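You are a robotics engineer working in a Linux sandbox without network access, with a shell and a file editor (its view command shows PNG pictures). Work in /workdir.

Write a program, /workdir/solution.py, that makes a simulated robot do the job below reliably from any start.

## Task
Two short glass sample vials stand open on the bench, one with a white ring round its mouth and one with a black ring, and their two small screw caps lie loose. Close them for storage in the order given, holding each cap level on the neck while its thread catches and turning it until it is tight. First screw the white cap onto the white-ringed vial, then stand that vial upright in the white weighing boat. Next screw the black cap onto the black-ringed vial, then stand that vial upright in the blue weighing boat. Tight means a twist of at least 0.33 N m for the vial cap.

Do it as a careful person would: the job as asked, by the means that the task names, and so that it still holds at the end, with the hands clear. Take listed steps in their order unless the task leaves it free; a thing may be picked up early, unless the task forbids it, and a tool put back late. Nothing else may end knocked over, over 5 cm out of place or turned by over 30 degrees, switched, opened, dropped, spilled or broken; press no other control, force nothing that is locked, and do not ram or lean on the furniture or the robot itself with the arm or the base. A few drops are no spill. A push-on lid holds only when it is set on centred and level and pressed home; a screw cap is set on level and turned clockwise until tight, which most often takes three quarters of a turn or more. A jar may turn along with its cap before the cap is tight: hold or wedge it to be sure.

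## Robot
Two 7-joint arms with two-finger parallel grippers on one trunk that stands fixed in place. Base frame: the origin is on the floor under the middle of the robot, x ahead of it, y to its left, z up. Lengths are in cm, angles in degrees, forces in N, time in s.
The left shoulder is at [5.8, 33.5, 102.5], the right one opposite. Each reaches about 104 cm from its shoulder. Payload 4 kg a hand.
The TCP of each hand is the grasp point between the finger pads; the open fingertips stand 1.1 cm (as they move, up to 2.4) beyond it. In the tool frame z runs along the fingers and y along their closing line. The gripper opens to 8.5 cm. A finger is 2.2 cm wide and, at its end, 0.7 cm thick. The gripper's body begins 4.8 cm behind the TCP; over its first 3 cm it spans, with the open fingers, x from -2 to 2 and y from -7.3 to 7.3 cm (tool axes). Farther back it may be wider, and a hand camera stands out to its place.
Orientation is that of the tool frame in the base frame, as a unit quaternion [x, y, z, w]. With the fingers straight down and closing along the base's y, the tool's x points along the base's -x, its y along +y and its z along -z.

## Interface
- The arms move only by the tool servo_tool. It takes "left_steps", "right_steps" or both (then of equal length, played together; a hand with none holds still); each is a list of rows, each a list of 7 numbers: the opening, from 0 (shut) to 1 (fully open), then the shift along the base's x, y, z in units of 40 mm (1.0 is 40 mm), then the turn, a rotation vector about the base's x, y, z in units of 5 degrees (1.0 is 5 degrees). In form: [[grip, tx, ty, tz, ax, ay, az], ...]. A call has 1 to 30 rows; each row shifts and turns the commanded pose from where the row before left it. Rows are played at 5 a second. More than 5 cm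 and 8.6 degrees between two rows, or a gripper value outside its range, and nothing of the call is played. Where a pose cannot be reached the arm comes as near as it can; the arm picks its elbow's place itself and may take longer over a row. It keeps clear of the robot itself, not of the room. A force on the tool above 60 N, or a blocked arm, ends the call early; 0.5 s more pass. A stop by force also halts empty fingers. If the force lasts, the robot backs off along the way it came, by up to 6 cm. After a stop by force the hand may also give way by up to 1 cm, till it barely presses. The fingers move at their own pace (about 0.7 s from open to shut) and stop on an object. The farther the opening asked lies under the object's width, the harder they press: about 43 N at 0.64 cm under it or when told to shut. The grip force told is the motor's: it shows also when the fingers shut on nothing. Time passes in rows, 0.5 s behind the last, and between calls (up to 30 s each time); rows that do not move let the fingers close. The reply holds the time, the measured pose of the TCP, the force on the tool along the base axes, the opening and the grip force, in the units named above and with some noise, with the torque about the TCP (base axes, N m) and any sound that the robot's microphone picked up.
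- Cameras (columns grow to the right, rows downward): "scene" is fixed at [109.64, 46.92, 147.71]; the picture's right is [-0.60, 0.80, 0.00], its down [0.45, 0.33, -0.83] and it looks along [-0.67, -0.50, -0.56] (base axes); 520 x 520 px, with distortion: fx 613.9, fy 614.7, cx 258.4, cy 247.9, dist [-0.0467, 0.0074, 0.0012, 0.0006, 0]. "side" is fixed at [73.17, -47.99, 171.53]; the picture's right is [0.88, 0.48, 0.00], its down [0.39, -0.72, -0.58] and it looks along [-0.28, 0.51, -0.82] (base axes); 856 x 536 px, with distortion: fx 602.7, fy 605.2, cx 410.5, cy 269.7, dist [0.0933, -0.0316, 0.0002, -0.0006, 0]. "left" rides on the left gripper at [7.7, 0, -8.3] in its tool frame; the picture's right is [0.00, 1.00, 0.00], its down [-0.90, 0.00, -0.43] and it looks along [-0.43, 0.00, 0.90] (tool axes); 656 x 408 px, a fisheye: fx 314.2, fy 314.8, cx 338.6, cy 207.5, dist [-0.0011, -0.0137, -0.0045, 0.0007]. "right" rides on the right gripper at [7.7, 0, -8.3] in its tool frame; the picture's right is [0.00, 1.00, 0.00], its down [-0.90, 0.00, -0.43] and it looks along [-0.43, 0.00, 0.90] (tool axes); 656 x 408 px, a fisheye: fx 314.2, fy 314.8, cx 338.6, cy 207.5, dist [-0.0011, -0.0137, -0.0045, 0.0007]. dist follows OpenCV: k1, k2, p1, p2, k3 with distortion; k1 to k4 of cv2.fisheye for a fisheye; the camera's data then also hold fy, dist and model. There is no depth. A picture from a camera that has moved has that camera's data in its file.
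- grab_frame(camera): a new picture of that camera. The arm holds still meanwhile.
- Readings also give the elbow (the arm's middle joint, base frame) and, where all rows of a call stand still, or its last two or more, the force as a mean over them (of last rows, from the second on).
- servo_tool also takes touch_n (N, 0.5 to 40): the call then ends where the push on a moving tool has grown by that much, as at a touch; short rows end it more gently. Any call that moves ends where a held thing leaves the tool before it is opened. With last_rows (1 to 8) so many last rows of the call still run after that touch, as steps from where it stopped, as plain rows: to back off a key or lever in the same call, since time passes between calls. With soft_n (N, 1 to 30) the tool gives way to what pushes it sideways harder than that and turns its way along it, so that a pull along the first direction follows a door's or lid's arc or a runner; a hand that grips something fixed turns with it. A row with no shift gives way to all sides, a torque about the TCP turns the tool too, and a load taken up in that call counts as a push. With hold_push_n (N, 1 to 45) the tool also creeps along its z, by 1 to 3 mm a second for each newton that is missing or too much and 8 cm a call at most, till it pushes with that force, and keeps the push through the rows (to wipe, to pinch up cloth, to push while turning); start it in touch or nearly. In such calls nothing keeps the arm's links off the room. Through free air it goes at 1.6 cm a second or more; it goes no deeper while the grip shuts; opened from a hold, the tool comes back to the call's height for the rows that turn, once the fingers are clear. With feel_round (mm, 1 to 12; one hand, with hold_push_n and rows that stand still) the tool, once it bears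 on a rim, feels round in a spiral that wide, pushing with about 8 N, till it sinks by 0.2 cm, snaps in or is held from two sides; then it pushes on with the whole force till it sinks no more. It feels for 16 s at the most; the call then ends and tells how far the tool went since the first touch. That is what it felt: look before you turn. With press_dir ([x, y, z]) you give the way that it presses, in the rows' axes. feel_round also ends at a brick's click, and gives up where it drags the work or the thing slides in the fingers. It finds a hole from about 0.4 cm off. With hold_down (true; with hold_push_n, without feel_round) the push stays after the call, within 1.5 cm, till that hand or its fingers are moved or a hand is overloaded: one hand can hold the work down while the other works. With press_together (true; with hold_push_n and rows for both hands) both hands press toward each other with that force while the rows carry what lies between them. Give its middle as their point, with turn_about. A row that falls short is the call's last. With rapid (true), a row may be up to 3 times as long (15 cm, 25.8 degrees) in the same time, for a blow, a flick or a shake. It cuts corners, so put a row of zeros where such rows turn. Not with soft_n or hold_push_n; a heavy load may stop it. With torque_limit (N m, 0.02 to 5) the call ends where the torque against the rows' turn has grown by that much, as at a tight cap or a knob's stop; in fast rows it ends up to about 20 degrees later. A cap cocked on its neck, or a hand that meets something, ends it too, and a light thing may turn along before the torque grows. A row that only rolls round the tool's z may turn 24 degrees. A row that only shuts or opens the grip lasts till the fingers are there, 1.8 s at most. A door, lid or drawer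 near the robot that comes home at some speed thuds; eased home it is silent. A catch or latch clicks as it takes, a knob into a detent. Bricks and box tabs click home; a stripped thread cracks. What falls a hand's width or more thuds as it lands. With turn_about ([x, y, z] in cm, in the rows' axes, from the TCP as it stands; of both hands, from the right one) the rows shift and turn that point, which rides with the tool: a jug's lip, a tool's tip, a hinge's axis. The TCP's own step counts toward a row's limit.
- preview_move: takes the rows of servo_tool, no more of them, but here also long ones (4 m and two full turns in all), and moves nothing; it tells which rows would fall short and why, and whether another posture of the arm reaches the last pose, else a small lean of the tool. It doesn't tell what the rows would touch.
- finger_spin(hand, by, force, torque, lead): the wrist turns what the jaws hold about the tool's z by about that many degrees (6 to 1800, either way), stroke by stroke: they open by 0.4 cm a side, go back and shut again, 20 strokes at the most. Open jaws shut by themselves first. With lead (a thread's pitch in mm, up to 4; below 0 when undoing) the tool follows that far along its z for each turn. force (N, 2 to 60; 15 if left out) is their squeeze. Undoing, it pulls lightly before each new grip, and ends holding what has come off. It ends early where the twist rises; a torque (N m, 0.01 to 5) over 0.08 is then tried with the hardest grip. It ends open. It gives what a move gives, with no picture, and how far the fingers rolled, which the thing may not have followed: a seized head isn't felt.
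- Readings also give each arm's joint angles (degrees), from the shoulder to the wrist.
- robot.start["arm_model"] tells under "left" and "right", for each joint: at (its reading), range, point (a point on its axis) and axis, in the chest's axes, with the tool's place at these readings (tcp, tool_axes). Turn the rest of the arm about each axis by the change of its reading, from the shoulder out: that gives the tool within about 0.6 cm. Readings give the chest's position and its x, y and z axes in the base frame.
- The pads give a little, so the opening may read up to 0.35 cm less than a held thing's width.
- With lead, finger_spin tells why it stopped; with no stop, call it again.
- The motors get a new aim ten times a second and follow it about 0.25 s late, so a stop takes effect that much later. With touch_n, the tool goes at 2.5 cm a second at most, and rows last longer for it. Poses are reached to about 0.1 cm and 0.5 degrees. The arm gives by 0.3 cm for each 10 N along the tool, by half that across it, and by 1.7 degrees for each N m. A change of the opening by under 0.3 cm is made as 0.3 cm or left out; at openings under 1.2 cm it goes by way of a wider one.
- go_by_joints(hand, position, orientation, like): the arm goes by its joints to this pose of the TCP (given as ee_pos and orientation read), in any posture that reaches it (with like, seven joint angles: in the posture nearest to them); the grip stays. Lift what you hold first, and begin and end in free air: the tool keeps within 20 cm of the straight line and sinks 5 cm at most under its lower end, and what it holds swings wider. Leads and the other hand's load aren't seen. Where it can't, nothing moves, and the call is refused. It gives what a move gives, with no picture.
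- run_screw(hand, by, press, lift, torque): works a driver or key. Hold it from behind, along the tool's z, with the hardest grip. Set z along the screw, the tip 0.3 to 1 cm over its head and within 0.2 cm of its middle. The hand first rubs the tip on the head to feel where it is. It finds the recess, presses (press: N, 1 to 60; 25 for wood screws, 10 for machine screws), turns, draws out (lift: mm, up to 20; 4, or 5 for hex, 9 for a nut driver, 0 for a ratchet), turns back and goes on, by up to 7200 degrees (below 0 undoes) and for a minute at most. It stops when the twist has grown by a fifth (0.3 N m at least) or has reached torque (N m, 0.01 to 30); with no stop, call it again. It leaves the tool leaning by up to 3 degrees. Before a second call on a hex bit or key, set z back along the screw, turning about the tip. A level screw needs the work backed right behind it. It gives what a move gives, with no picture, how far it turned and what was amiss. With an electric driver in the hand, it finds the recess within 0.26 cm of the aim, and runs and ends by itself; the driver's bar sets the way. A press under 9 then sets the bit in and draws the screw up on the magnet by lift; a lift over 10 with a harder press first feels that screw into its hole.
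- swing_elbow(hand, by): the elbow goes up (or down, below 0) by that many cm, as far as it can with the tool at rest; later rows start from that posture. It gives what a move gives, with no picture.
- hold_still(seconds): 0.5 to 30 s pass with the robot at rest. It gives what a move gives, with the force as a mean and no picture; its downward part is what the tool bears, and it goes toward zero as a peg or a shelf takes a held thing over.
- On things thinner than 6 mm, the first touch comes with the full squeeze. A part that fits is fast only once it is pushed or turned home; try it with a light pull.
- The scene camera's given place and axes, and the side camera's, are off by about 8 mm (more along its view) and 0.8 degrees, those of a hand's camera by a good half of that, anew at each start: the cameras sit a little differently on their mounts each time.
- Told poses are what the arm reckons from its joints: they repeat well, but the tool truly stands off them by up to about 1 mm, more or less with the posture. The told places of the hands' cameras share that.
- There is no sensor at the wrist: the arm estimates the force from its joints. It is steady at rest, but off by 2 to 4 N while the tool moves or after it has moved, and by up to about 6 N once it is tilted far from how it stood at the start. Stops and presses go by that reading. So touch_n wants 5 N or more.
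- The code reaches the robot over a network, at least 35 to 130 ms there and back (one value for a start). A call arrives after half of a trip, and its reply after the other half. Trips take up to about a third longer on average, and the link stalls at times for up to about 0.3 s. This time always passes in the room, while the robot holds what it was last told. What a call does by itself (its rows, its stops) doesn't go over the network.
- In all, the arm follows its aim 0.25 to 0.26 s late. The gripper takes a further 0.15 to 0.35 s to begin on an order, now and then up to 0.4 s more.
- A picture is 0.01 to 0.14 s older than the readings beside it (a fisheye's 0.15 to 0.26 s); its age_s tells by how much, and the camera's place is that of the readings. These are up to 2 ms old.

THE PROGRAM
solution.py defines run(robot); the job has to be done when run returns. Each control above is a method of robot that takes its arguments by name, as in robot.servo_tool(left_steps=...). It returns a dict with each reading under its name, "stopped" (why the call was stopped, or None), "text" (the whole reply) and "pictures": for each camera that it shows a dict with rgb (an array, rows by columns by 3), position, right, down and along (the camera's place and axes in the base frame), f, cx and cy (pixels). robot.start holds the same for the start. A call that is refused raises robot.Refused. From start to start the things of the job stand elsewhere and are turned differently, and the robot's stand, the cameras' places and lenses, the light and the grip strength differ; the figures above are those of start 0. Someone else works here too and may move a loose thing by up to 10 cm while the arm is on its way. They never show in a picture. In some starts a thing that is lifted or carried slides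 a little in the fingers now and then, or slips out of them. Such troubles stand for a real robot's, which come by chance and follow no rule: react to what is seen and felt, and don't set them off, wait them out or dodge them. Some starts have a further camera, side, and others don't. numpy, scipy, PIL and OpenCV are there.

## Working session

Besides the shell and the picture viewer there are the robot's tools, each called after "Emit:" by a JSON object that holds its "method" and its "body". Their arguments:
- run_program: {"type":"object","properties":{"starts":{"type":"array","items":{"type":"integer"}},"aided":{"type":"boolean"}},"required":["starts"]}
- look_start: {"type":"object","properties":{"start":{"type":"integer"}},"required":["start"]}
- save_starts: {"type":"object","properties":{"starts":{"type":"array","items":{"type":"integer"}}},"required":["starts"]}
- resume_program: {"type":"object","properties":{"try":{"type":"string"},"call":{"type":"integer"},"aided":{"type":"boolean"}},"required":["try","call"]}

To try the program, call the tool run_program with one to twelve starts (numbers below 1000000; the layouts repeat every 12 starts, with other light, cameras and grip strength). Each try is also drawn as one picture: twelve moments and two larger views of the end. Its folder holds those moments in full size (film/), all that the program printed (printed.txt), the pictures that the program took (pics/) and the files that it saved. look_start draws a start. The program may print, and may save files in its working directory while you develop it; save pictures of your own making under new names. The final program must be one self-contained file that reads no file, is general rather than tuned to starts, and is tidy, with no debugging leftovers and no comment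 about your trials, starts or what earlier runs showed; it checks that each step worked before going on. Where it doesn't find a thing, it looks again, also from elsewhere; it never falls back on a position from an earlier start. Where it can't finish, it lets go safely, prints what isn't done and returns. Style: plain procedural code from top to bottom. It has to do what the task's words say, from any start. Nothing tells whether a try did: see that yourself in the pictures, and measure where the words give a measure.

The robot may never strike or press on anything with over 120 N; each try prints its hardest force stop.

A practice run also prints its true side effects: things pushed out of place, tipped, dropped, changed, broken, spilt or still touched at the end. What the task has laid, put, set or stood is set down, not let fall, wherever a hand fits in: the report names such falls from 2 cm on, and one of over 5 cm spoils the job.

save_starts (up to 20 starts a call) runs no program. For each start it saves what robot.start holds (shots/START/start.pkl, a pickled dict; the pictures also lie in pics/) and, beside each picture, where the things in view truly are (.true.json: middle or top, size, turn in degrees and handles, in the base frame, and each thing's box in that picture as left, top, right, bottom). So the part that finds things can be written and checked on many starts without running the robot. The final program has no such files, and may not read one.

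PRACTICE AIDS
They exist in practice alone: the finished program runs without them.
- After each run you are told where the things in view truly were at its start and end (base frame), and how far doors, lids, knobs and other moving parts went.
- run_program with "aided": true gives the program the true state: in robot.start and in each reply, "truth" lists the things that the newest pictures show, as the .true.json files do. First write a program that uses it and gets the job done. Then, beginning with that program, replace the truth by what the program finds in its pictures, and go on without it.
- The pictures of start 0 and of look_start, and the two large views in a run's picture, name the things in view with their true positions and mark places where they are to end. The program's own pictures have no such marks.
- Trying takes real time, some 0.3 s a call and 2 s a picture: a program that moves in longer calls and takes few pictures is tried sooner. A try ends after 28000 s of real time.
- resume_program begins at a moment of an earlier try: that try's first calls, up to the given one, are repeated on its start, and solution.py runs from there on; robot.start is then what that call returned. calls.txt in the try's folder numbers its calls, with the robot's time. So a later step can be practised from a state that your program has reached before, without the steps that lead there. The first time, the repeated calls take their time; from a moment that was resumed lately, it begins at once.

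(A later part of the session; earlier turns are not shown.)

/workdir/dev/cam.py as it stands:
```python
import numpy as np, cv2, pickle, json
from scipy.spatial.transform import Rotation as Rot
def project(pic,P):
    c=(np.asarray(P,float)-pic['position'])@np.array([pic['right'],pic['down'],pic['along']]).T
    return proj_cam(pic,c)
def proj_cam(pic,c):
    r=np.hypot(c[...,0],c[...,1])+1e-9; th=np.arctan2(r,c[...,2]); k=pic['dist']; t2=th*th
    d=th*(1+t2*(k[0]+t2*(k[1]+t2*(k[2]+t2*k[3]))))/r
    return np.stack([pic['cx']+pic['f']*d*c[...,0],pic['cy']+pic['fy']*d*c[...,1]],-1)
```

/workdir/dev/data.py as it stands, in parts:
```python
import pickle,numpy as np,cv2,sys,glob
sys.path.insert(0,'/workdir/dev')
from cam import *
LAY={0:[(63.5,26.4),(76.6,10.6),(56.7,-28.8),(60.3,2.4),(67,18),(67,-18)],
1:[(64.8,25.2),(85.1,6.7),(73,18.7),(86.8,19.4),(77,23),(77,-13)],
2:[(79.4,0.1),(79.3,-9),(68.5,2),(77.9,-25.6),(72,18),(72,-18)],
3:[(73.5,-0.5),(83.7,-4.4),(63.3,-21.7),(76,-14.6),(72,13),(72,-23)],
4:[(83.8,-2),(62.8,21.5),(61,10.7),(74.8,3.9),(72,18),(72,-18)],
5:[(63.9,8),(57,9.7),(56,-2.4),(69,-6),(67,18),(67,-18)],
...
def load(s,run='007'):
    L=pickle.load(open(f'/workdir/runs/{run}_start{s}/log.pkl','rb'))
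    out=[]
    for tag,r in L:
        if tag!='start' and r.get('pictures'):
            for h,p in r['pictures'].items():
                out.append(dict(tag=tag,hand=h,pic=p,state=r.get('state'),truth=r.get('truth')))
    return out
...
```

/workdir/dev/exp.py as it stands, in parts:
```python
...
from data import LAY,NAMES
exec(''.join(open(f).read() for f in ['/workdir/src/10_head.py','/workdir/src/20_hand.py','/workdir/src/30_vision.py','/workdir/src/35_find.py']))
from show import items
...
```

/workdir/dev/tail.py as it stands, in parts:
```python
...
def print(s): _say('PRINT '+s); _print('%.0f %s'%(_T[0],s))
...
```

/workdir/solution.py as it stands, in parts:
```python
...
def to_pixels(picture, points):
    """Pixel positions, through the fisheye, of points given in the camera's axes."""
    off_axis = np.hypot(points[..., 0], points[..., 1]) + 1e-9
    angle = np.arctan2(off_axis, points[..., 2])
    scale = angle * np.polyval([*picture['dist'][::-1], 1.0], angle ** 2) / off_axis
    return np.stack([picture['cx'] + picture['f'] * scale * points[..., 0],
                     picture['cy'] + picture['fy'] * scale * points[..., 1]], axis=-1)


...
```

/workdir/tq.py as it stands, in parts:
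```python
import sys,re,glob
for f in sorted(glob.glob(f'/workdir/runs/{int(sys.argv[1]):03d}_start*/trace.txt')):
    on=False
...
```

Emit:
{"method": "run_program", "body": {"starts": [96,97,98,99,100,101,102,103,104,105,106,107]}}

```text
start 96: the program ran to its end; ended at 517 s after 303 calls; force stops 0; side effects: none; picture: runs/020_start96/film.png
truly, at the start (base frame, cm): vial middle [63.5, 26.4, 89.0], turned -28.0 degrees; weighing boat middle [76.6, 10.6, 87.0], turned -144.0 degrees; vial middle [56.7, -28.8, 89.0], turned -7.0 degrees; weighing boat middle [60.3, 2.4, 87.0], turned -30.0 degrees; vial cap middle [67.0, 18.0, 86.6], turned -90.0 degrees
truly, at the end (base frame, cm): vial middle [76.7, 10.5, 89.4], turned -42.0 degrees; weighing boat middle [76.6, 10.6, 87.0], turned -144.0 degrees; vial middle [60.5, 2.4, 89.4], turned 19.0 degrees; weighing boat middle [60.3, 2.4, 87.0], turned -30.0 degrees; vial cap middle [85.0, 50.0, 95.3], turned -90.0 degrees; tall vial middle [85.0, 50.0, 90.8], turned -90.0 degrees; stirring rod middle [83.0, -30.0, 86.3], turned -88.0 degrees; teaspoon middle [84.0, 28.0, 86.7], turned -86.0 degrees; vial cap middle [60.5, 2.4, 92.1], turned -8.0 degrees; vial cap middle [76.7, 10.5, 92.1], turned 76.0 degrees
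truly, parts that move: balance tare button slides from 0 (shut) to 2 (open) mm: -0 at the start, -0 to -0 on the way, -0 at the end; pellet press power button slides from 0 (shut) to 2 (open) mm: -0 at the start, -0 to -0 on the way, -0 at the end; pellet press release button slides from 0 (shut) to 2 (open) mm: -0 at the start, -0 to -0 on the way, -0 at the end; pellet press start button slides from 0 (shut) to 2 (open) mm: -0 at the start, -0 to -0 on the way, -0 at the end; pellet press guard door turns from 0 (shut) to 115 (open) degrees: 0 at the start, 0 to 0 on the way, 0 at the end; mixer cup slides from 0 (shut) to 3 (open) mm: -0 at the start, -0 to -0 on the way, -0 at the end; balance right door slides from 0 (shut) to 150 (open) mm: 0 at the start, 0 to 0 on the way, 0 at the end; top bench unit drawer slides from 0 (shut) to 475 (open) mm: 0 at the start, 0 to 0 on the way, 0 at the end
Both vials are closed tight and stand in their boats.

start 97: the program ran to its end; ended at 642 s after 384 calls; force stops 0; side effects: none; picture: runs/020_start97/film.png
truly, at the start (base frame, cm): vial middle [64.8, 25.2, 89.0], turned -164.0 degrees; weighing boat middle [85.1, 6.7, 87.0], turned 97.0 degrees; vial middle [73.0, 18.7, 89.0], turned 123.0 degrees; weighing boat middle [86.8, 19.4, 87.0], turned 163.0 degrees; vial cap middle [77.0, -13.0, 86.6], turned -90.0 degrees
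truly, at the end (base frame, cm): vial middle [85.3, 6.7, 89.4], turned 176.0 degrees; weighing boat middle [85.1, 6.7, 87.0], turned 97.0 degrees; vial middle [86.9, 19.3, 89.4], turned 115.0 degrees; weighing boat middle [86.8, 19.4, 87.0], turned 163.0 degrees
truly, parts that move: pellet press power button slides from 0 (shut) to 2 (open) mm: -0 at the start, -0 to -0 on the way, -0 at the end; mixer cup slides from 0 (shut) to 3 (open) mm: -0 at the start, -0 to -0 on the way, -0 at the end; balance tare button slides from 0 (shut) to 2 (open) mm: -0 at the start, -0 to -0 on the way, -0 at the end; pellet press release button slides from 0 (shut) to 2 (open) mm: -0 at the start, -0 to -0 on the way, -0 at the end; balance right door slides from 0 (shut) to 150 (open) mm: 0 at the start, 0 to 0 on the way, 0 at the end; pellet press guard door turns from 0 (shut) to 115 (open) degrees: 0 at the start, 0 to 0 on the way, 0 at the end; pellet press start button slides from 0 (shut) to 2 (open) mm: -0 at the start, -0 to -0 on the way, -0 at the end; pellet press ram slides from 0 (shut) to 10 (open) mm: -0 at the start, -0 to -0 on the way, -0 at the end
Both vials are closed tight and stand in their boats.

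start 98: the program ran to its end; ended at 697 s after 412 calls; force stops 0; side effects: none; picture: runs/020_start98/film.png
truly, at the start (base frame, cm): vial middle [79.4, 0.1, 89.0], turned 163.0 degrees; weighing boat middle [79.3, -9.0, 87.0], turned -34.0 degrees; vial middle [68.5, 2.0, 89.0], turned 127.0 degrees; weighing boat middle [77.9, -25.6, 87.0], turned 142.0 degrees; vial cap middle [72.0, 18.0, 86.6], turned -90.0 degrees; vial cap middle [72.0, -18.0, 86.6], turned -90.0 degrees
truly, at the end (base frame, cm): vial middle [79.2, -9.0, 89.4], turned 153.0 degrees; weighing boat middle [79.3, -9.0, 87.0], turned -34.0 degrees; vial middle [78.1, -25.7, 89.4], turned 111.0 degrees; weighing boat middle [77.9, -25.6, 87.0], turned 142.0 degrees; vial cap middle [78.1, -25.7, 92.1], turned -35.0 degrees; vial cap middle [90.0, 50.0, 95.3], turned -90.0 degrees
truly, parts that move: balance tare button slides from 0 (shut) to 2 (open) mm: -0 at the start, -0 to -0 on the way, -0 at the end; pellet press power button slides from 0 (shut) to 2 (open) mm: -0 at the start, -0 to -0 on the way, -0 at the end; pellet press release button slides from 0 (shut) to 2 (open) mm: -0 at the start, -0 to -0 on the way, -0 at the end; pellet press start button slides from 0 (shut) to 2 (open) mm: -0 at the start, -0 to -0 on the way, -0 at the end; pellet press guard door turns from 0 (shut) to 115 (open) degrees: 0 at the start, 0 to 0 on the way, 0 at the end; mixer cup slides from 0 (shut) to 3 (open) mm: -0 at the start, -0 to -0 on the way, -0 at the end; balance right door slides from 0 (shut) to 150 (open) mm: 0 at the start, 0 to 0 on the way, 0 at the end
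Both vials are closed tight and stand in their boats.

start 99: the program ran to its end; ended at 680 s after 385 calls; force stops 0; side effects: none; picture: runs/020_start99/film.png
truly, at the start (base frame, cm): vial middle [73.5, -0.5, 89.0], turned 101.0 degrees; weighing boat middle [83.7, -4.4, 87.0], turned 165.0 degrees; vial middle [63.3, -21.7, 89.0], turned -59.0 degrees; weighing boat middle [76.0, -14.6, 87.0], turned -176.0 degrees; vial cap middle [72.0, 13.0, 86.6], turned -90.0 degrees; vial cap middle [72.0, -23.0, 86.6], turned -90.0 degrees
truly, at the end (base frame, cm): vial middle [83.8, -4.4, 89.4], turned 91.0 degrees; weighing boat middle [83.7, -4.4, 87.0], turned 165.0 degrees; vial middle [76.1, -14.7, 89.4], turned -59.0 degrees; weighing boat middle [76.0, -14.6, 87.0], turned -175.0 degrees; vial cap middle [76.1, -14.7, 92.1], turned -24.0 degrees; vial cap middle [90.0, 45.0, 95.3], turned -90.0 degrees; tall vial middle [90.0, 45.0, 90.8], turned -90.0 degrees
truly, parts that move: pellet press power button slides from 0 (shut) to 2 (open) mm: -0 at the start, -0 to -0 on the way, -0 at the end; balance tare button slides from 0 (shut) to 2 (open) mm: -0 at the start, -0 to -0 on the way, -0 at the end; pellet press release button slides from 0 (shut) to 2 (open) mm: -0 at the start, -0 to -0 on the way, -0 at the end; mixer cup slides from 0 (shut) to 3 (open) mm: -0 at the start, -0 to -0 on the way, -0 at the end; pellet press start button slides from 0 (shut) to 2 (open) mm: -0 at the start, -0 to -0 on the way, -0 at the end; pellet press guard door turns from 0 (shut) to 115 (open) degrees: 0 at the start, 0 to 0 on the way, 0 at the end; balance right door slides from 0 (shut) to 150 (open) mm: 0 at the start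, 0 to 0 on the way, 0 at the end
Both vials are closed tight and stand in their boats.

start 100: the program ran to its end; ended at 695 s after 394 calls; force stops 0; side effects: none; picture: runs/020_start100/film.png
truly, at the start (base frame, cm): vial middle [83.8, -2.0, 89.0], turned -50.0 degrees; weighing boat middle [62.8, 21.5, 87.0], turned 25.0 degrees; vial middle [61.0, 10.7, 89.0], turned 64.0 degrees; weighing boat middle [74.8, 3.9, 87.0], turned -66.0 degrees; vial cap middle [72.0, 18.0, 86.6], turned -90.0 degrees
truly, at the end (base frame, cm): vial middle [62.8, 21.6, 89.4], turned -29.0 degrees; weighing boat middle [62.7, 21.5, 87.0], turned 25.0 degrees; vial middle [74.9, 3.9, 89.4], turned 50.0 degrees; weighing boat middle [74.8, 3.9, 87.0], turned -66.0 degrees; vial cap middle [62.8, 21.6, 92.1], turned -49.0 degrees; vial cap middle [90.0, 50.0, 95.3], turned -90.0 degrees
truly, parts that move: balance tare button slides from 0 (shut) to 2 (open) mm: -0 at the start, -0 to -0 on the way, -0 at the end; pellet press power button slides from 0 (shut) to 2 (open) mm: -0 at the start, -0 to -0 on the way, -0 at the end; pellet press release button slides from 0 (shut) to 2 (open) mm: -0 at the start, -0 to -0 on the way, -0 at the end; pellet press start button slides from 0 (shut) to 2 (open) mm: -0 at the start, -0 to -0 on the way, -0 at the end; pellet press guard door turns from 0 (shut) to 115 (open) degrees: 0 at the start, 0 to 0 on the way, 0 at the end; mixer cup slides from 0 (shut) to 3 (open) mm: -0 at the start, -0 to -0 on the way, -0 at the end; pellet press ram slides from 0 (shut) to 10 (open) mm: -0 at the start, -0 to -0 on the way, -0 at the end
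Both vials are closed tight and stand in their boats.

start 101: the program ran to its end; ended at 552 s after 322 calls; force stops 0; side effects: none; picture: runs/020_start101/film.png
truly, at the start (base frame, cm): vial middle [63.9, 8.0, 89.0], turned 126.0 degrees; weighing boat middle [57.0, 9.7, 87.0], turned -94.0 degrees; vial middle [56.0, -2.4, 89.0], turned 121.0 degrees; weighing boat middle [69.0, -6.0, 87.0], turned 116.0 degrees
truly, at the end (base frame, cm): vial middle [57.1, 9.7, 89.4], turned 125.0 degrees; weighing boat middle [57.0, 9.7, 87.0], turned -94.0 degrees; vial middle [69.1, -6.0, 89.4], turned 113.0 degrees; weighing boat middle [69.0, -6.0, 87.0], turned 116.0 degrees; vial cap middle [57.1, 9.7, 92.1], turned 87.0 degrees; vial cap middle [85.0, 50.0, 95.3], turned -90.0 degrees; tall vial middle [85.0, 50.0, 90.8], turned -90.0 degrees; stirring rod middle [83.0, -30.0, 86.3], turned -88.0 degrees; vial cap middle [69.1, -6.0, 92.1], turned 3.0 degrees; teaspoon middle [84.0, 28.0, 86.7], turned -86.0 degrees
truly, parts that move: balance tare button slides from 0 (shut) to 2 (open) mm: -0 at the start, -0 to -0 on the way, -0 at the end; pellet press power button slides from 0 (shut) to 2 (open) mm: -0 at the start, -0 to -0 on the way, -0 at the end; pellet press release button slides from 0 (shut) to 2 (open) mm: -0 at the start, -0 to -0 on the way, -0 at the end; pellet press start button slides from 0 (shut) to 2 (open) mm: -0 at the start, -0 to -0 on the way, -0 at the end; pellet press guard door turns from 0 (shut) to 115 (open) degrees: 0 at the start, 0 to 0 on the way, 0 at the end; mixer cup slides from 0 (shut) to 3 (open) mm: -0 at the start, -0 to -0 on the way, -0 at the end; balance right door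 slides from 0 (shut) to 150 (open) mm: 0 at the start, 0 to 0 on the way, 0 at the end
Both vials are closed tight and stand in their boats.

start 102: the program ran to its end; ended at 668 s after 383 calls; force stops 0; side effects: none; picture: runs/020_start102/film.png
truly, at the start (base frame, cm): vial middle [76.8, 9.5, 89.0], turned -50.0 degrees; weighing boat middle [74.0, -1.6, 87.0], turned 129.0 degrees; vial middle [59.7, -14.9, 89.0], turned -53.0 degrees; weighing boat middle [62.4, -6.7, 87.0], turned -115.0 degrees; vial cap middle [72.0, 13.0, 86.6], turned -90.0 degrees; vial cap middle [72.0, -23.0, 86.6], turned -90.0 degrees
truly, at the end (base frame, cm): vial middle [74.1, -1.7, 89.4], turned -66.0 degrees; weighing boat middle [74.1, -1.7, 87.0], turned 129.0 degrees; vial middle [62.4, -6.8, 89.4], turned -50.0 degrees; weighing boat middle [62.4, -6.7, 87.0], turned -115.0 degrees; vial cap middle [62.4, -6.8, 92.1], turned 13.0 degrees; vial cap middle [90.0, 45.0, 95.3], turned -90.0 degrees; tall vial middle [90.0, 45.0, 90.8], turned -90.0 degrees
truly, parts that move: pellet press power button slides from 0 (shut) to 2 (open) mm: -0 at the start, -0 to -0 on the way, -0 at the end; balance tare button slides from 0 (shut) to 2 (open) mm: -0 at the start, -0 to -0 on the way, -0 at the end; pellet press release button slides from 0 (shut) to 2 (open) mm: -0 at the start, -0 to -0 on the way, -0 at the end; mixer cup slides from 0 (shut) to 3 (open) mm: -0 at the start, -0 to -0 on the way, -0 at the end; pellet press start button slides from 0 (shut) to 2 (open) mm: -0 at the start, -0 to -0 on the way, -0 at the end; pellet press guard door turns from 0 (shut) to 115 (open) degrees: 0 at the start, 0 to 0 on the way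, 0 at the end; balance right door slides from 0 (shut) to 150 (open) mm: 0 at the start, 0 to 0 on the way, 0 at the end
Both vials are closed tight and stand in their boats.

start 103: the program ran to its end; ended at 640 s after 384 calls; force stops 0; side effects: none; picture: runs/020_start103/film.png
truly, at the start (base frame, cm): vial middle [80.5, 17.1, 89.0], turned 14.0 degrees; weighing boat middle [77.7, -3.0, 87.0], turned -137.0 degrees; vial middle [65.1, -7.3, 89.0], turned 165.0 degrees; weighing boat middle [79.7, -17.2, 87.0], turned -130.0 degrees; vial cap middle [72.0, 13.0, 86.6], turned -90.0 degrees
truly, at the end (base frame, cm): vial middle [77.7, -3.0, 89.4], turned 0.0 degrees; weighing boat middle [77.7, -3.0, 87.0], turned -137.0 degrees; vial middle [79.9, -17.2, 89.4], turned 148.0 degrees; weighing boat middle [79.7, -17.2, 87.0], turned -130.0 degrees; vial cap middle [90.0, 45.0, 95.3], turned -90.0 degrees; vial cap middle [79.9, -17.2, 92.1], turned -31.0 degrees; tall vial middle [90.0, 45.0, 90.8], turned -90.0 degrees
truly, parts that move: pellet press power button slides from 0 (shut) to 2 (open) mm: -0 at the start, -0 to -0 on the way, -0 at the end; balance tare button slides from 0 (shut) to 2 (open) mm: -0 at the start, -0 to -0 on the way, -0 at the end; pellet press release button slides from 0 (shut) to 2 (open) mm: -0 at the start, -0 to -0 on the way, -0 at the end; mixer cup slides from 0 (shut) to 3 (open) mm: -0 at the start, -0 to -0 on the way, -0 at the end; pellet press start button slides from 0 (shut) to 2 (open) mm: -0 at the start, -0 to -0 on the way, -0 at the end; pellet press guard door turns from 0 (shut) to 115 (open) degrees: 0 at the start, 0 to 0 on the way, 0 at the end; balance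 right door slides from 0 (shut) to 150 (open) mm: 0 at the start, 0 to 0 on the way, 0 at the end; balance left door slides from 0 (shut) to 150 (open) mm: 0 at the start, 0 to 0 on the way, 0 at the end
Both vials are closed tight and stand in their boats.

start 104: the program ran to its end; ended at 521 s after 304 calls; force stops 0; side effects: none; picture: runs/020_start104/film.png
truly, at the start (base frame, cm): vial middle [69.5, 22.2, 89.0], turned 3.0 degrees; weighing boat middle [63.7, 6.8, 87.0], turned 128.0 degrees; vial middle [67.9, -28.4, 89.0], turned 150.0 degrees; weighing boat middle [67.9, -8.2, 87.0], turned 74.0 degrees; vial cap middle [67.0, -18.0, 86.6], turned -90.0 degrees
truly, at the end (base frame, cm): vial middle [63.8, 6.8, 89.4], turned -12.0 degrees; weighing boat middle [63.7, 6.8, 87.0], turned 128.0 degrees; vial middle [68.2, -8.2, 89.4], turned 164.0 degrees; weighing boat middle [67.9, -8.2, 87.0], turned 74.0 degrees; vial cap middle [85.0, 50.0, 95.3], turned -90.0 degrees; tall vial middle [85.0, 50.0, 90.8], turned -90.0 degrees; vial cap middle [63.8, 6.8, 92.1], turned -6.0 degrees; vial cap middle [68.2, -8.2, 92.1], turned -14.0 degrees; stirring rod middle [83.0, -30.0, 86.3], turned -88.0 degrees; teaspoon middle [84.0, 28.0, 86.7], turned -86.0 degrees
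truly, parts that move: balance tare button slides from 0 (shut) to 2 (open) mm: -0 at the start, -0 to -0 on the way, -0 at the end; pellet press power button slides from 0 (shut) to 2 (open) mm: -0 at the start, -0 to -0 on the way, -0 at the end; pellet press release button slides from 0 (shut) to 2 (open) mm: -0 at the start, -0 to -0 on the way, -0 at the end; pellet press start button slides from 0 (shut) to 2 (open) mm: -0 at the start, -0 to -0 on the way, -0 at the end; pellet press guard door turns from 0 (shut) to 115 (open) degrees: 0 at the start, 0 to 0 on the way, 0 at the end; mixer cup slides from 0 (shut) to 3 (open) mm: -0 at the start, -0 to -0 on the way, -0 at the end; balance right door slides from 0 (shut) to 150 (open) mm: 0 at the start, 0 to 0 on the way, 0 at the end; pellet press ram slides from 0 (shut) to 10 (open) mm: -0 at the start, -0 to -0 on the way, -0 at the end
Both vials are closed tight and stand in their boats.

start 105: the program ran to its end; ended at 626 s after 382 calls; force stops 0; side effects: none; picture: runs/020_start105/film.png
truly, at the start (base frame, cm): vial middle [74.1, 2.1, 89.0], turned -60.0 degrees; weighing boat middle [84.6, 5.8, 87.0], turned 154.0 degrees; vial middle [79.3, -15.4, 89.0], turned -122.0 degrees; weighing boat middle [62.9, -5.1, 87.0], turned -179.0 degrees; vial cap middle [72.0, 23.0, 86.6], turned -90.0 degrees
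truly, at the end (base frame, cm): vial middle [84.6, 5.8, 89.4], turned -61.0 degrees; weighing boat middle [84.6, 5.8, 87.0], turned 153.0 degrees; vial middle [62.8, -5.0, 89.4], turned -110.0 degrees; weighing boat middle [62.9, -5.1, 87.0], turned -179.0 degrees; vial cap middle [62.8, -5.0, 92.1], turned -11.0 degrees; vial cap middle [90.0, 55.0, 95.3], turned -90.0 degrees
truly, parts that move: balance tare button slides from 0 (shut) to 2 (open) mm: -0 at the start, -0 to -0 on the way, -0 at the end; pellet press power button slides from 0 (shut) to 2 (open) mm: -0 at the start, -0 to -0 on the way, -0 at the end; pellet press release button slides from 0 (shut) to 2 (open) mm: -0 at the start, -0 to -0 on the way, -0 at the end; pellet press start button slides from 0 (shut) to 2 (open) mm: -0 at the start, -0 to -0 on the way, -0 at the end; mixer cup slides from 0 (shut) to 3 (open) mm: -0 at the start, -0 to -0 on the way, -0 at the end; pellet press guard door turns from 0 (shut) to 115 (open) degrees: 0 at the start, 0 to 0 on the way, 0 at the end; balance right door slides from 0 (shut) to 150 (open) mm: 0 at the start, 0 to 0 on the way, 0 at the end; pellet press ram slides from 0 (shut) to 10 (open) mm: -0 at the start, -0 to -0 on the way, -0 at the end
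Both vials are closed tight and stand in their boats.

start 106: the program ran to its end; ended at 499 s after 297 calls; force stops 0; side effects: none; picture: runs/020_start106/film.png
truly, at the start (base frame, cm): vial middle [55.7, 28.0, 89.0], turned 134.0 degrees; weighing boat middle [70.6, 7.6, 87.0], turned 96.0 degrees; vial middle [65.9, -23.8, 89.0], turned -84.0 degrees; weighing boat middle [73.5, -1.8, 87.0], turned -179.0 degrees; vial cap middle [67.0, 18.0, 86.6], turned -90.0 degrees
truly, at the end (base frame, cm): vial middle [70.8, 7.6, 89.4], turned 109.0 degrees; weighing boat middle [70.6, 7.6, 87.0], turned 96.0 degrees; vial middle [73.8, -1.7, 89.4], turned -73.0 degrees; weighing boat middle [73.5, -1.8, 87.0], turned -179.0 degrees; vial cap middle [85.0, 50.0, 95.3], turned -90.0 degrees; tall vial middle [85.0, 50.0, 90.8], turned -90.0 degrees; stirring rod middle [83.0, -30.0, 86.3], turned -88.0 degrees; vial cap middle [70.8, 7.6, 92.1], turned 70.0 degrees; teaspoon middle [84.0, 28.0, 86.7], turned -86.0 degrees
truly, parts that move: balance tare button slides from 0 (shut) to 2 (open) mm: -0 at the start, -0 to -0 on the way, -0 at the end; pellet press power button slides from 0 (shut) to 2 (open) mm: -0 at the start, -0 to -0 on the way, -0 at the end; pellet press release button slides from 0 (shut) to 2 (open) mm: -0 at the start, -0 to -0 on the way, -0 at the end; pellet press start button slides from 0 (shut) to 2 (open) mm: -0 at the start, -0 to -0 on the way, -0 at the end; pellet press guard door turns from 0 (shut) to 115 (open) degrees: 0 at the start, 0 to 0 on the way, 0 at the end; mixer cup slides from 0 (shut) to 3 (open) mm: -0 at the start, -0 to -0 on the way, -0 at the end; balance right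 door slides from 0 (shut) to 150 (open) mm: 0 at the start, 0 to 0 on the way, 0 at the end; pellet press ram slides from 0 (shut) to 10 (open) mm: -0 at the start, -0 to -0 on the way, -0 at the end
Both vials are closed tight and stand in their boats.

start 107: the program ran to its end; ended at 623 s after 366 calls; force stops 0; side effects: none; picture: runs/020_start107/film.png
truly, at the start (base frame, cm): vial middle [65.5, 37.3, 89.0], turned -88.0 degrees; weighing boat middle [76.4, 6.4, 87.0], turned -163.0 degrees; vial middle [63.5, -18.0, 89.0], turned 100.0 degrees; weighing boat middle [80.7, 16.4, 87.0], turned 96.0 degrees; vial cap middle [72.0, -13.0, 86.6], turned -90.0 degrees
truly, at the end (base frame, cm): vial middle [76.6, 6.3, 89.4], turned -112.0 degrees; weighing boat middle [76.4, 6.4, 87.0], turned -163.0 degrees; vial middle [80.6, 16.5, 89.4], turned 122.0 degrees; weighing boat middle [80.6, 16.4, 87.0], turned 96.0 degrees; vial cap middle [80.6, 16.5, 92.1], turned -5.0 degrees; vial cap middle [90.0, 55.0, 95.3], turned -90.0 degrees
truly, parts that move: balance tare button slides from 0 (shut) to 2 (open) mm: -0 at the start, -0 to -0 on the way, -0 at the end; pellet press power button slides from 0 (shut) to 2 (open) mm: -0 at the start, -0 to -0 on the way, -0 at the end; pellet press release button slides from 0 (shut) to 2 (open) mm: -0 at the start, -0 to -0 on the way, -0 at the end; pellet press start button slides from 0 (shut) to 2 (open) mm: -0 at the start, -0 to -0 on the way, -0 at the end; mixer cup slides from 0 (shut) to 3 (open) mm: -0 at the start, -0 to -0 on the way, -0 at the end; pellet press guard door turns from 0 (shut) to 115 (open) degrees: 0 at the start, 0 to 0 on the way, 0 at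 the end; top bench unit drawer slides from 0 (shut) to 475 (open) mm: 0 at the start, 0 to 0 on the way, 0 at the end
Both vials are closed tight and stand in their boats.
```

```bash
cd /workdir && python - <<'E'
import cv2,glob,json,numpy as np,sys
sys.path.insert(0,'dev')
from data import LAY
exec(open('solution.py').read())
tiles=[]
for s in range(96,108):
    d=f'runs/020_start{s}'; lay=LAY[s%12]
    fs=sorted(glob.glob(d+'/pics/*_left.png')+glob.glob(d+'/pics/*_right.png'))[-6:]; row=[]
    for boat in(lay[1],lay[3]):
        best=None
        for f in fs:
            j=json.load(open(f[:-4]+'.json')); A=np.array([j['right'],j['down'],j['along']])
            q=(np.array([*boat,89.5])-j['position'])@A.T; uv=to_pixels(j,q); ang=np.degrees(np.arccos(q[2]/np.linalg.norm(q)))
            if 45<uv[0]<610 and 45<uv[1]<280 and (best is None or abs(ang-33)<best[0]): best=(abs(ang-33),f,uv.astype(int))
        _,f,(x,y)=best; r=60
        im=cv2.copyMakeBorder(cv2.imread(f),r,r,r,r,0)[y:y+2*r,x:x+2*r]; row.append(cv2.resize(im,(190,190),interpolation=cv2.INTER_CUBIC))
    t=np.hstack(row); cv2.putText(t,str(s),(3,16),0,0.6,(0,255,255),2); tiles.append(t)
cv2.imwrite('m.png',np.vstack([np.hstack(tiles[i:i+4]) for i in(0,4,8)]))
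E
```

```text
Traceback (most recent call last):
  File "<stdin>", line 15, in <module>
TypeError: cannot unpack non-iterable NoneType object
```

View /workdir/m.png

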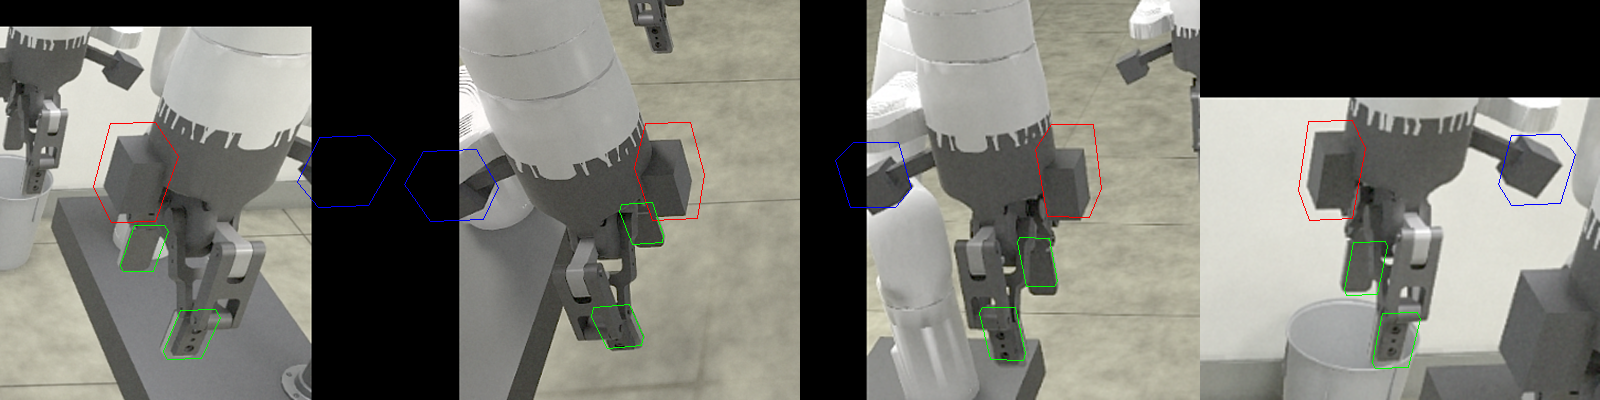

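```bash
cd /workdir && cat > dev/ends.py <<'E'
import cv2,glob,json,numpy as np,sys
sys.path.insert(0,'/workdir/dev')
from data import LAY
exec(open('/workdir/src/10_head.py').read()+open('/workdir/src/30_vision.py').read())
tiles=[]
for d in sorted(glob.glob(f'/workdir/runs/{int(sys.argv[1]):03d}_start*'),key=lambda d:int(d.split('start')[1])):
    s=int(d.split('start')[1]); lay=LAY[s%12]
    fs=sorted(glob.glob(d+'/pics/*_left.png')+glob.glob(d+'/pics/*_right.png'))[-6:]; row=[]
    for boat in(lay[1],lay[3]):
        C=[]
        for f in fs:
            j=json.load(open(f[:-4]+'.json')); A=np.array([j['right'],j['down'],j['along']])
            q=(np.array([*boat,89.5])-j['position'])@A.T; uv=to_pixels(j,q); ang=np.degrees(np.arccos(q[2]/np.linalg.norm(q)))
            C.append((abs(ang-33)+max(0,35-uv[1])+max(0,uv[1]-250),f,np.clip(uv,0,[655,407]).astype(int)))
        _,f,(x,y)=min(C,key=lambda c:c[0]); r=60
        im=cv2.copyMakeBorder(cv2.imread(f),r,r,r,r,0)[y:y+2*r,x:x+2*r]; row.append(cv2.resize(im,(190,190),interpolation=cv2.INTER_CUBIC))
    t=np.hstack(row); cv2.putText(t,str(s),(3,16),0,0.6,(0,255,255),2); tiles.append(t)
cv2.imwrite('/workdir/m.png',np.vstack([np.hstack(tiles[i:i+4]) for i in(0,4,8)]))
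E
python dev/ends.py 20 && echo ok
```

```text
ok
```

View /workdir/m.png

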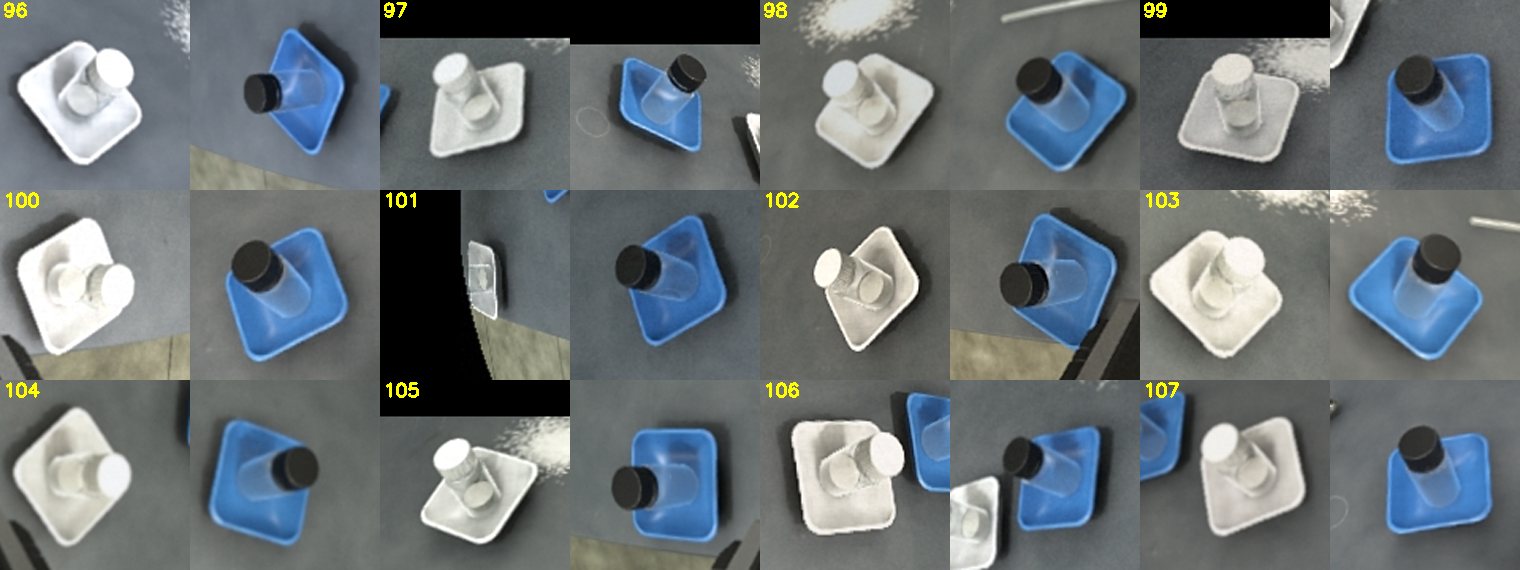

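```bash
cd /workdir && cat > dev/travel.py <<'E'
import sys,pickle,glob,re,numpy as np
from scipy.spatial.transform import Rotation as R
rows=[]
for d in sorted(sum([glob.glob(f'/workdir/runs/{int(a):03d}_start*') for a in sys.argv[1:]],[])):
    L=pickle.load(open(d+'/log.pkl','rb')); T=open(d+'/trace.txt').read().split('\n')
    for i,l in enumerate(T):
        m=re.search(r'> tighten\((\w+)',l)
        if not m: continue
        h=m[1]; ids=[]
        for q in T[i+1:]:
            mm=re.search(r'#(\d+) servo',q)
            if not mm: break
            ids.append(int(mm[1])-1)
        ang=[];tq=[];ff=[]
        for j in ids:
            n,k,r,last=L[j]; p=np.array(r[h+'_ee_pos'][:2]); near=lambda n:[o for o in r['truth'] if o['name']==n and np.linalg.norm(o['centre'][:2]-p)<1.5]
            rw=k[h+'_steps']
            if rw[0][0]==0 and rw[0][6]<-0.5:
                c,v=near('vial cap'),near('vial'); tq.append(r[h+'_ft_torque'][2]); ff.append(r[h+'_finger_force']); ang.append(c[0]['yaw']-v[0]['yaw'] if c and v else np.nan)
        ang=np.array(ang); tq=np.array(tq)-np.median(tq[:20]); ok=np.isfinite(ang)
        if ok.sum()>10 and ok[:3].any():
            a=np.full(len(ang),np.nan); a[ok]=-np.unwrap(ang[ok],period=360); f=np.argmax(ok); a+=6*(f+1)-a[f]
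            rows.append((np.median(ff),d[-11:],ids[-1]+1,a,tq))
for ff,d,last,a,tq in sorted(rows,key=lambda r:r[0])[:5]+sorted(rows,key=lambda r:r[0])[-3:]:
    print('%.0f'%ff,d,last,' '.join('%.0f:%.2f'%(x,y) for x,y in list(zip(a,tq))[39:]))
print(len(rows),'peak twist min %.2f'%min(r[4].max() for r in rows))
E
python dev/travel.py 12 17 19
```

```text
30 019_start91 193 239:-0.01 245:0.27 250:0.37 255:0.37 260:0.49 262:0.66 262:0.71
30 019_start95 174 239:-0.11 245:0.00 251:0.30 257:0.35 261:0.38 261:0.31 263:0.48 266:0.58 272:0.60 272:0.69 272:0.64 272:0.44
30 019_start92 112 240:0.00 245:0.03 252:0.30 257:0.41 262:0.52 263:0.33 263:0.40 264:0.40 267:0.55 270:0.58 270:0.51 270:0.57
31 017_start64 165 240:0.07 246:0.07 252:0.40 257:0.43 263:0.49 264:0.36 264:0.45 266:0.54 271:0.46 272:0.59
31 017_start64 337 240:-0.06 247:-0.02 253:0.17 258:0.34 263:0.33 270:0.32 271:0.42 272:0.62 271:0.74
44 019_start89 135 240:0.03 245:0.08 251:0.22 256:0.28 261:0.42 267:0.54 272:0.56 272:0.52 271:0.58 271:0.48
44 017_start70 254 240:-0.02 246:0.08 252:0.13 258:0.22 263:0.25 268:0.30 272:0.60 272:0.63 272:0.58 272:0.69 271:0.66 271:0.68
44 017_start71 306 241:-0.11 246:0.07 251:0.08 257:0.20 263:0.20 269:0.27 271:0.60 272:0.70
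58 peak twist min 0.54
```

```bash
cd /workdir && cat >> dev/travel.py <<'E'
print(sorted(int(r[3][np.isfinite(r[3])][-1]) for r in rows))
for ff,d,last,a,tq in rows:
    if not a[np.isfinite(a)][-1]>268.5: print('%.0f'%ff,d,last,'first',np.round(a[:4]),' '.join('%.0f:%.2f'%(x,y) for x,y in list(zip(a,tq))[38:]))
A=np.concatenate([r[3][:-1][np.diff(r[3])>4.5] for r in rows]); Q=np.concatenate([r[4][:-1][np.diff(r[3])>4.5] for r in rows])
print(' '.join('%d:%.2f(%.2f)'%(x,Q[(A>=x-3)&(A<x+3)].mean(),Q[(A>=x-3)&(A<x+3)].std()) for x in range(228,270,6)))
E
python dev/travel.py 10 11 12 17 19 | tail -n +9
```

```text
103 peak twist min 0.51
[262, 264, 265, 267, 267, 268, 268, 268, 268, 269, 269, 269, 269, 270, 270, 270, 270, 270, 270, 270, 270, 270, 270, 270, 270, 270, 270, 270, 270, 270, 270, 270, 271, 271, 271, 271, 271, 271, 271, 271, 271, 271, 271, 271, 271, 271, 271, 271, 271, 271, 271, 271, 271, 271, 271, 271, 271, 271, 271, 271, 271, 271, 271, 271, 271, 271, 271, 271, 271, 271, 271, 271, 271, 271, 271, 271, 272, 272, 272, 272, 272, 272, 272, 272, 272, 272, 272, 272, 272, 272, 272, 272, 272, 272, 272, 272, 272, 272, 272, 272, 273, 273, 273]
31 010_start25 145 first [ 6. 12. 18. 24.] 234:0.00 239:-0.07 245:-0.02 251:0.07 257:0.34 261:0.44 263:0.58 263:0.31 265:0.55 265:0.36 265:0.35 265:0.53 265:0.45 268:0.48
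34 010_start28 165 first [ 6. 12. 18. 24.] 233:-0.05 239:0.00 245:0.13 251:0.22 256:0.52 262:0.70 263:0.51 263:0.46 265:0.66 268:0.58
36 010_start33 148 first [ 6. 12. 18. 24.] 232:0.06 238:0.05 244:-0.02 250:0.14 255:0.29 261:0.56 262:0.41 262:0.39 262:0.43 262:0.47 264:0.56 268:0.58
42 011_start43 160 first [ 6. 12. 18. 24.] 234:-0.07 240:0.04 245:0.12 251:0.16 257:0.42 263:0.56 265:0.70
40 012_start59 136 first [ 6. 12. 18. 24.] 233:0.08 239:-0.05 246:0.11 251:0.22 256:0.37 260:0.49 260:0.54 263:0.45 267:0.74
34 017_start61 139 first [ 6. 12. 18. 24.] 233:-0.03 239:0.05 245:0.12 250:0.29 255:0.27 261:0.42 262:0.47 262:0.42 263:0.50 263:0.42 263:0.40 264:0.59
33 019_start90 201 first [ 6. 12. 18. 24.] 234:-0.06 239:-0.05 245:0.06 250:0.25 255:0.45 258:0.42 261:0.48 264:0.59 265:0.39 265:0.33 266:0.39 269:0.66 268:0.57
30 019_start91 193 first [ 6. 11. 18. 23.] 233:0.15 239:-0.01 245:0.27 250:0.37 255:0.37 260:0.49 262:0.66 262:0.71
37 019_start93 170 first [ 6. 12. 18. 24.] 234:-0.09 239:0.06 244:0.07 250:0.18 256:0.31 262:0.38 262:0.32 262:0.50 262:0.43 262:0.52 264:0.62 267:0.52 267:0.45
228:-0.00(0.08) 234:0.01(0.07) 240:0.00(0.08) 246:0.04(0.08) 252:0.16(0.10) 258:0.24(0.13) 264:0.34(0.18)
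```

```bash
cd /workdir && cat > dev/raw.py <<'E'
import sys,pickle,numpy as np
from scipy.spatial.transform import Rotation as R
for a in sys.argv[1:]:
    run,s,last,cnt=map(int,a.split(':')); L=pickle.load(open(f'/workdir/runs/{run:03d}_start{s}/log.pkl','rb')); print(a)
    for j in range(last-cnt,last):
        n,k,r,_=L[j]; h='left' if 'left_steps' in k else 'right'; o='right' if h=='left' else 'left'
        p=np.array(r[h+'_ee_pos'][:2]); near=lambda n:[q for q in r['truth'] if q['name']==n and np.linalg.norm(q['centre'][:2]-p)<1.5] or [dict(yaw=np.nan,tilt=np.nan,centre=[0,0,0])]
        M=R.from_quat(r[h+'_orientation']).as_matrix(); c,v=near('vial cap')[0],near('vial')[0]
        print(' hand %.1f cap %.1f vial %.1f tilt %s z %.2f| w %.2f ff %.0f F%s T%s | w %.2f F%s Tz %.2f'%(np.degrees(np.arctan2(M[1,0],M[0,0])),c['yaw'],v['yaw'],v['tilt'],r[h+'_ee_pos'][2],r[h+'_width'],r[h+'_finger_force'],np.round(r[h+'_ft_force']).astype(int).tolist(),r[h+'_ft_torque'][2],r[o+'_width'],np.round(r[o+'_ft_force']).astype(int).tolist(),r[o+'_ft_torque'][2]))
E
python dev/raw.py 19:91:193:9 17:61:139:12 10:25:145:17
```

```text
19:91:193:9
 hand 25.2 cap 127.0 vial 13.0 tilt 0 z 93.75| w 3.52 ff 0 F[-1, 0, -2] T-0.08 | w 2.64 F[4, 1, 4] Tz 0.63
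 hand 85.1 cap 127.0 vial 13.0 tilt 0 z 93.74| w 3.52 ff 0 F[-1, -1, -4] T-0.05 | w 2.64 F[4, 1, 4] Tz 0.61
 hand 84.9 cap 127.0 vial 13.0 tilt 0 z 93.77| w 2.44 ff 29 F[-1, -1, -4] T-0.02 | w 2.64 F[4, 1, 4] Tz 0.62
 hand 79.1 cap 121.0 vial 13.0 tilt 0 z 93.76| w 2.44 ff 30 F[-1, 1, -1] T0.22 | w 2.64 F[4, 2, 4] Tz 0.51
 hand 73.4 cap 116.0 vial 13.0 tilt 0 z 93.75| w 2.44 ff 30 F[0, 0, 1] T0.32 | w 2.64 F[4, 2, 4] Tz 0.38
 hand 67.8 cap 110.0 vial 12.0 tilt 0 z 93.74| w 2.44 ff 30 F[1, 0, 1] T0.32 | w 2.64 F[4, 2, 4] Tz 0.28
 hand 61.7 cap 104.0 vial 11.0 tilt 0 z 93.74| w 2.44 ff 30 F[1, 1, 1] T0.44 | w 2.64 F[3, 2, 4] Tz 0.11
 hand 56.2 cap 101.0 vial 10.0 tilt 0 z 93.73| w 2.40 ff 29 F[0, 0, 1] T0.61 | w 2.64 F[4, 2, 4] Tz 0.06
 hand 50.1 cap 101.0 vial 10.0 tilt 0 z 93.73| w 2.40 ff 30 F[1, 1, 2] T0.66 | w 2.64 F[4, 1, 4] Tz 0.04
17:61:139:12
 hand 75.0 cap 113.0 vial -164.0 tilt 0 z 93.69| w 3.53 ff 0 F[0, -2, 2] T-0.05 | w 2.72 F[0, 2, -2] Tz -0.18
 hand 75.0 cap 113.0 vial -164.0 tilt 0 z 93.71| w 2.44 ff 34 F[0, -2, 2] T0.0 | w 2.72 F[-1, 1, -2] Tz -0.11
 hand 69.0 cap 107.0 vial -164.0 tilt 0 z 93.70| w 2.44 ff 34 F[0, -2, 2] T0.12 | w 2.72 F[-1, 2, -2] Tz -0.22
 hand 63.3 cap 101.0 vial -165.0 tilt 0 z 93.69| w 2.44 ff 34 F[0, -1, 2] T0.29 | w 2.72 F[-1, 1, -2] Tz -0.34
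 hand 57.8 cap 96.0 vial -165.0 tilt 0 z 93.69| w 2.44 ff 34 F[-1, -1, 2] T0.27 | w 2.72 F[0, 2, -2] Tz -0.46
 hand 52.0 cap 90.0 vial -165.0 tilt 0 z 93.68| w 2.44 ff 34 F[-1, -1, 2] T0.42 | w 2.72 F[0, 1, -2] Tz -0.59
 hand 45.6 cap 89.0 vial -165.0 tilt 0 z 93.68| w 2.44 ff 33 F[0, 0, 1] T0.47 | w 2.72 F[0, 1, -2] Tz -0.57
 hand 39.8 cap 89.0 vial -165.0 tilt 0 z 93.68| w 2.41 ff 34 F[1, 1, 2] T0.42 | w 2.72 F[0, 0, -2] Tz -0.57
 hand 33.8 cap 86.0 vial -167.0 tilt 0 z 93.67| w 2.41 ff 34 F[-1, 0, 3] T0.5 | w 2.72 F[1, 1, -2] Tz -0.59
 hand 27.5 cap 80.0 vial -173.0 tilt 0 z 93.67| w 2.41 ff 34 F[0, 1, 4] T0.42 | w 2.69 F[1, 0, -2] Tz -0.48
 hand 21.7 cap 74.0 vial -179.0 tilt 0 z 93.67| w 2.41 ff 34 F[-2, 1, 5] T0.4 | w 2.63 F[1, 0, -2] Tz -0.52
 hand 15.7 cap 70.0 vial 178.0 tilt 0 z 93.67| w 2.41 ff 34 F[-2, 2, 5] T0.59 | w 2.63 F[1, 0, -2] Tz -0.61
10:25:145:17
 hand 75.2 cap 114.0 vial -164.0 tilt 0 z 93.67| w 3.52 ff 0 F[-1, 1, 1] T-0.25 | w 2.72 F[1, 1, 2] Tz -0.16
 hand 75.2 cap 114.0 vial -164.0 tilt 0 z 93.67| w 2.45 ff 31 F[-2, 1, 1] T-0.2 | w 2.72 F[1, 2, 2] Tz -0.28
 hand 69.4 cap 108.0 vial -164.0 tilt 0 z 93.68| w 2.45 ff 32 F[-1, 1, 2] T-0.06 | w 2.72 F[1, 2, 1] Tz -0.34
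 hand 63.8 cap 102.0 vial -164.0 tilt 0 z 93.67| w 2.45 ff 31 F[0, 1, 2] T0.03 | w 2.72 F[0, 2, 1] Tz -0.49
 hand 57.7 cap 96.0 vial -164.0 tilt 0 z 93.67| w 2.45 ff 30 F[0, 1, 3] T0.3 | w 2.72 F[0, 3, 1] Tz -0.60
 hand 52.0 cap 91.0 vial -165.0 tilt 0 z 93.66| w 2.45 ff 31 F[0, 1, 4] T0.4 | w 2.72 F[1, 3, 1] Tz -0.71
 hand 46.1 cap 89.0 vial -165.0 tilt 0 z 93.65| w 2.45 ff 30 F[-1, 1, 3] T0.54 | w 2.72 F[1, 3, 1] Tz -0.70
 hand 39.8 cap 89.0 vial -165.0 tilt 0 z 93.64| w 2.40 ff 31 F[0, 1, 3] T0.27 | w 2.72 F[1, 3, 1] Tz -0.70
 hand 34.0 cap 87.0 vial -165.0 tilt 0 z 93.64| w 2.40 ff 30 F[-1, 0, 4] T0.51 | w 2.72 F[1, 3, 1] Tz -0.77
 hand 28.0 cap 81.0 vial -171.0 tilt 1 z 93.64| w 2.40 ff 30 F[-3, 1, 3] T0.32 | w 2.72 F[2, 3, 1] Tz -0.71
 hand 21.8 cap 75.0 vial -177.0 tilt 1 z 93.64| w 2.40 ff 30 F[0, 2, 3] T0.31 | w 2.69 F[1, 3, 1] Tz -0.53
 hand 16.3 cap 70.0 vial 178.0 tilt 1 z 93.64| w 2.40 ff 31 F[0, 2, 2] T0.49 | w 2.64 F[1, 3, 1] Tz -0.70
 hand 14.8 cap 71.0 vial 179.0 tilt 1 z 93.55| w 3.52 ff 0 F[0, 1, 1] T-0.22 | w 2.64 F[0, 2, 2] Tz -0.16
 hand 75.0 cap 71.0 vial 179.0 tilt 1 z 93.62| w 3.52 ff 0 F[-1, 2, 1] T-0.16 | w 2.64 F[0, 1, 3] Tz -0.15
 hand 75.0 cap 71.0 vial 179.0 tilt 1 z 93.63| w 2.40 ff 31 F[-2, 3, 1] T-0.04 | w 2.64 F[1, 0, 3] Tz -0.01
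 hand 70.2 cap 70.0 vial 178.0 tilt 1 z 93.62| w 2.40 ff 31 F[0, 2, 2] T0.41 | w 2.64 F[1, 1, 2] Tz -0.44
 hand 64.1 cap 67.0 vial 178.0 tilt 1 z 93.61| w 2.40 ff 31 F[0, 1, 3] T0.44 | w 2.64 F[1, 1, 2] Tz -0.51
```

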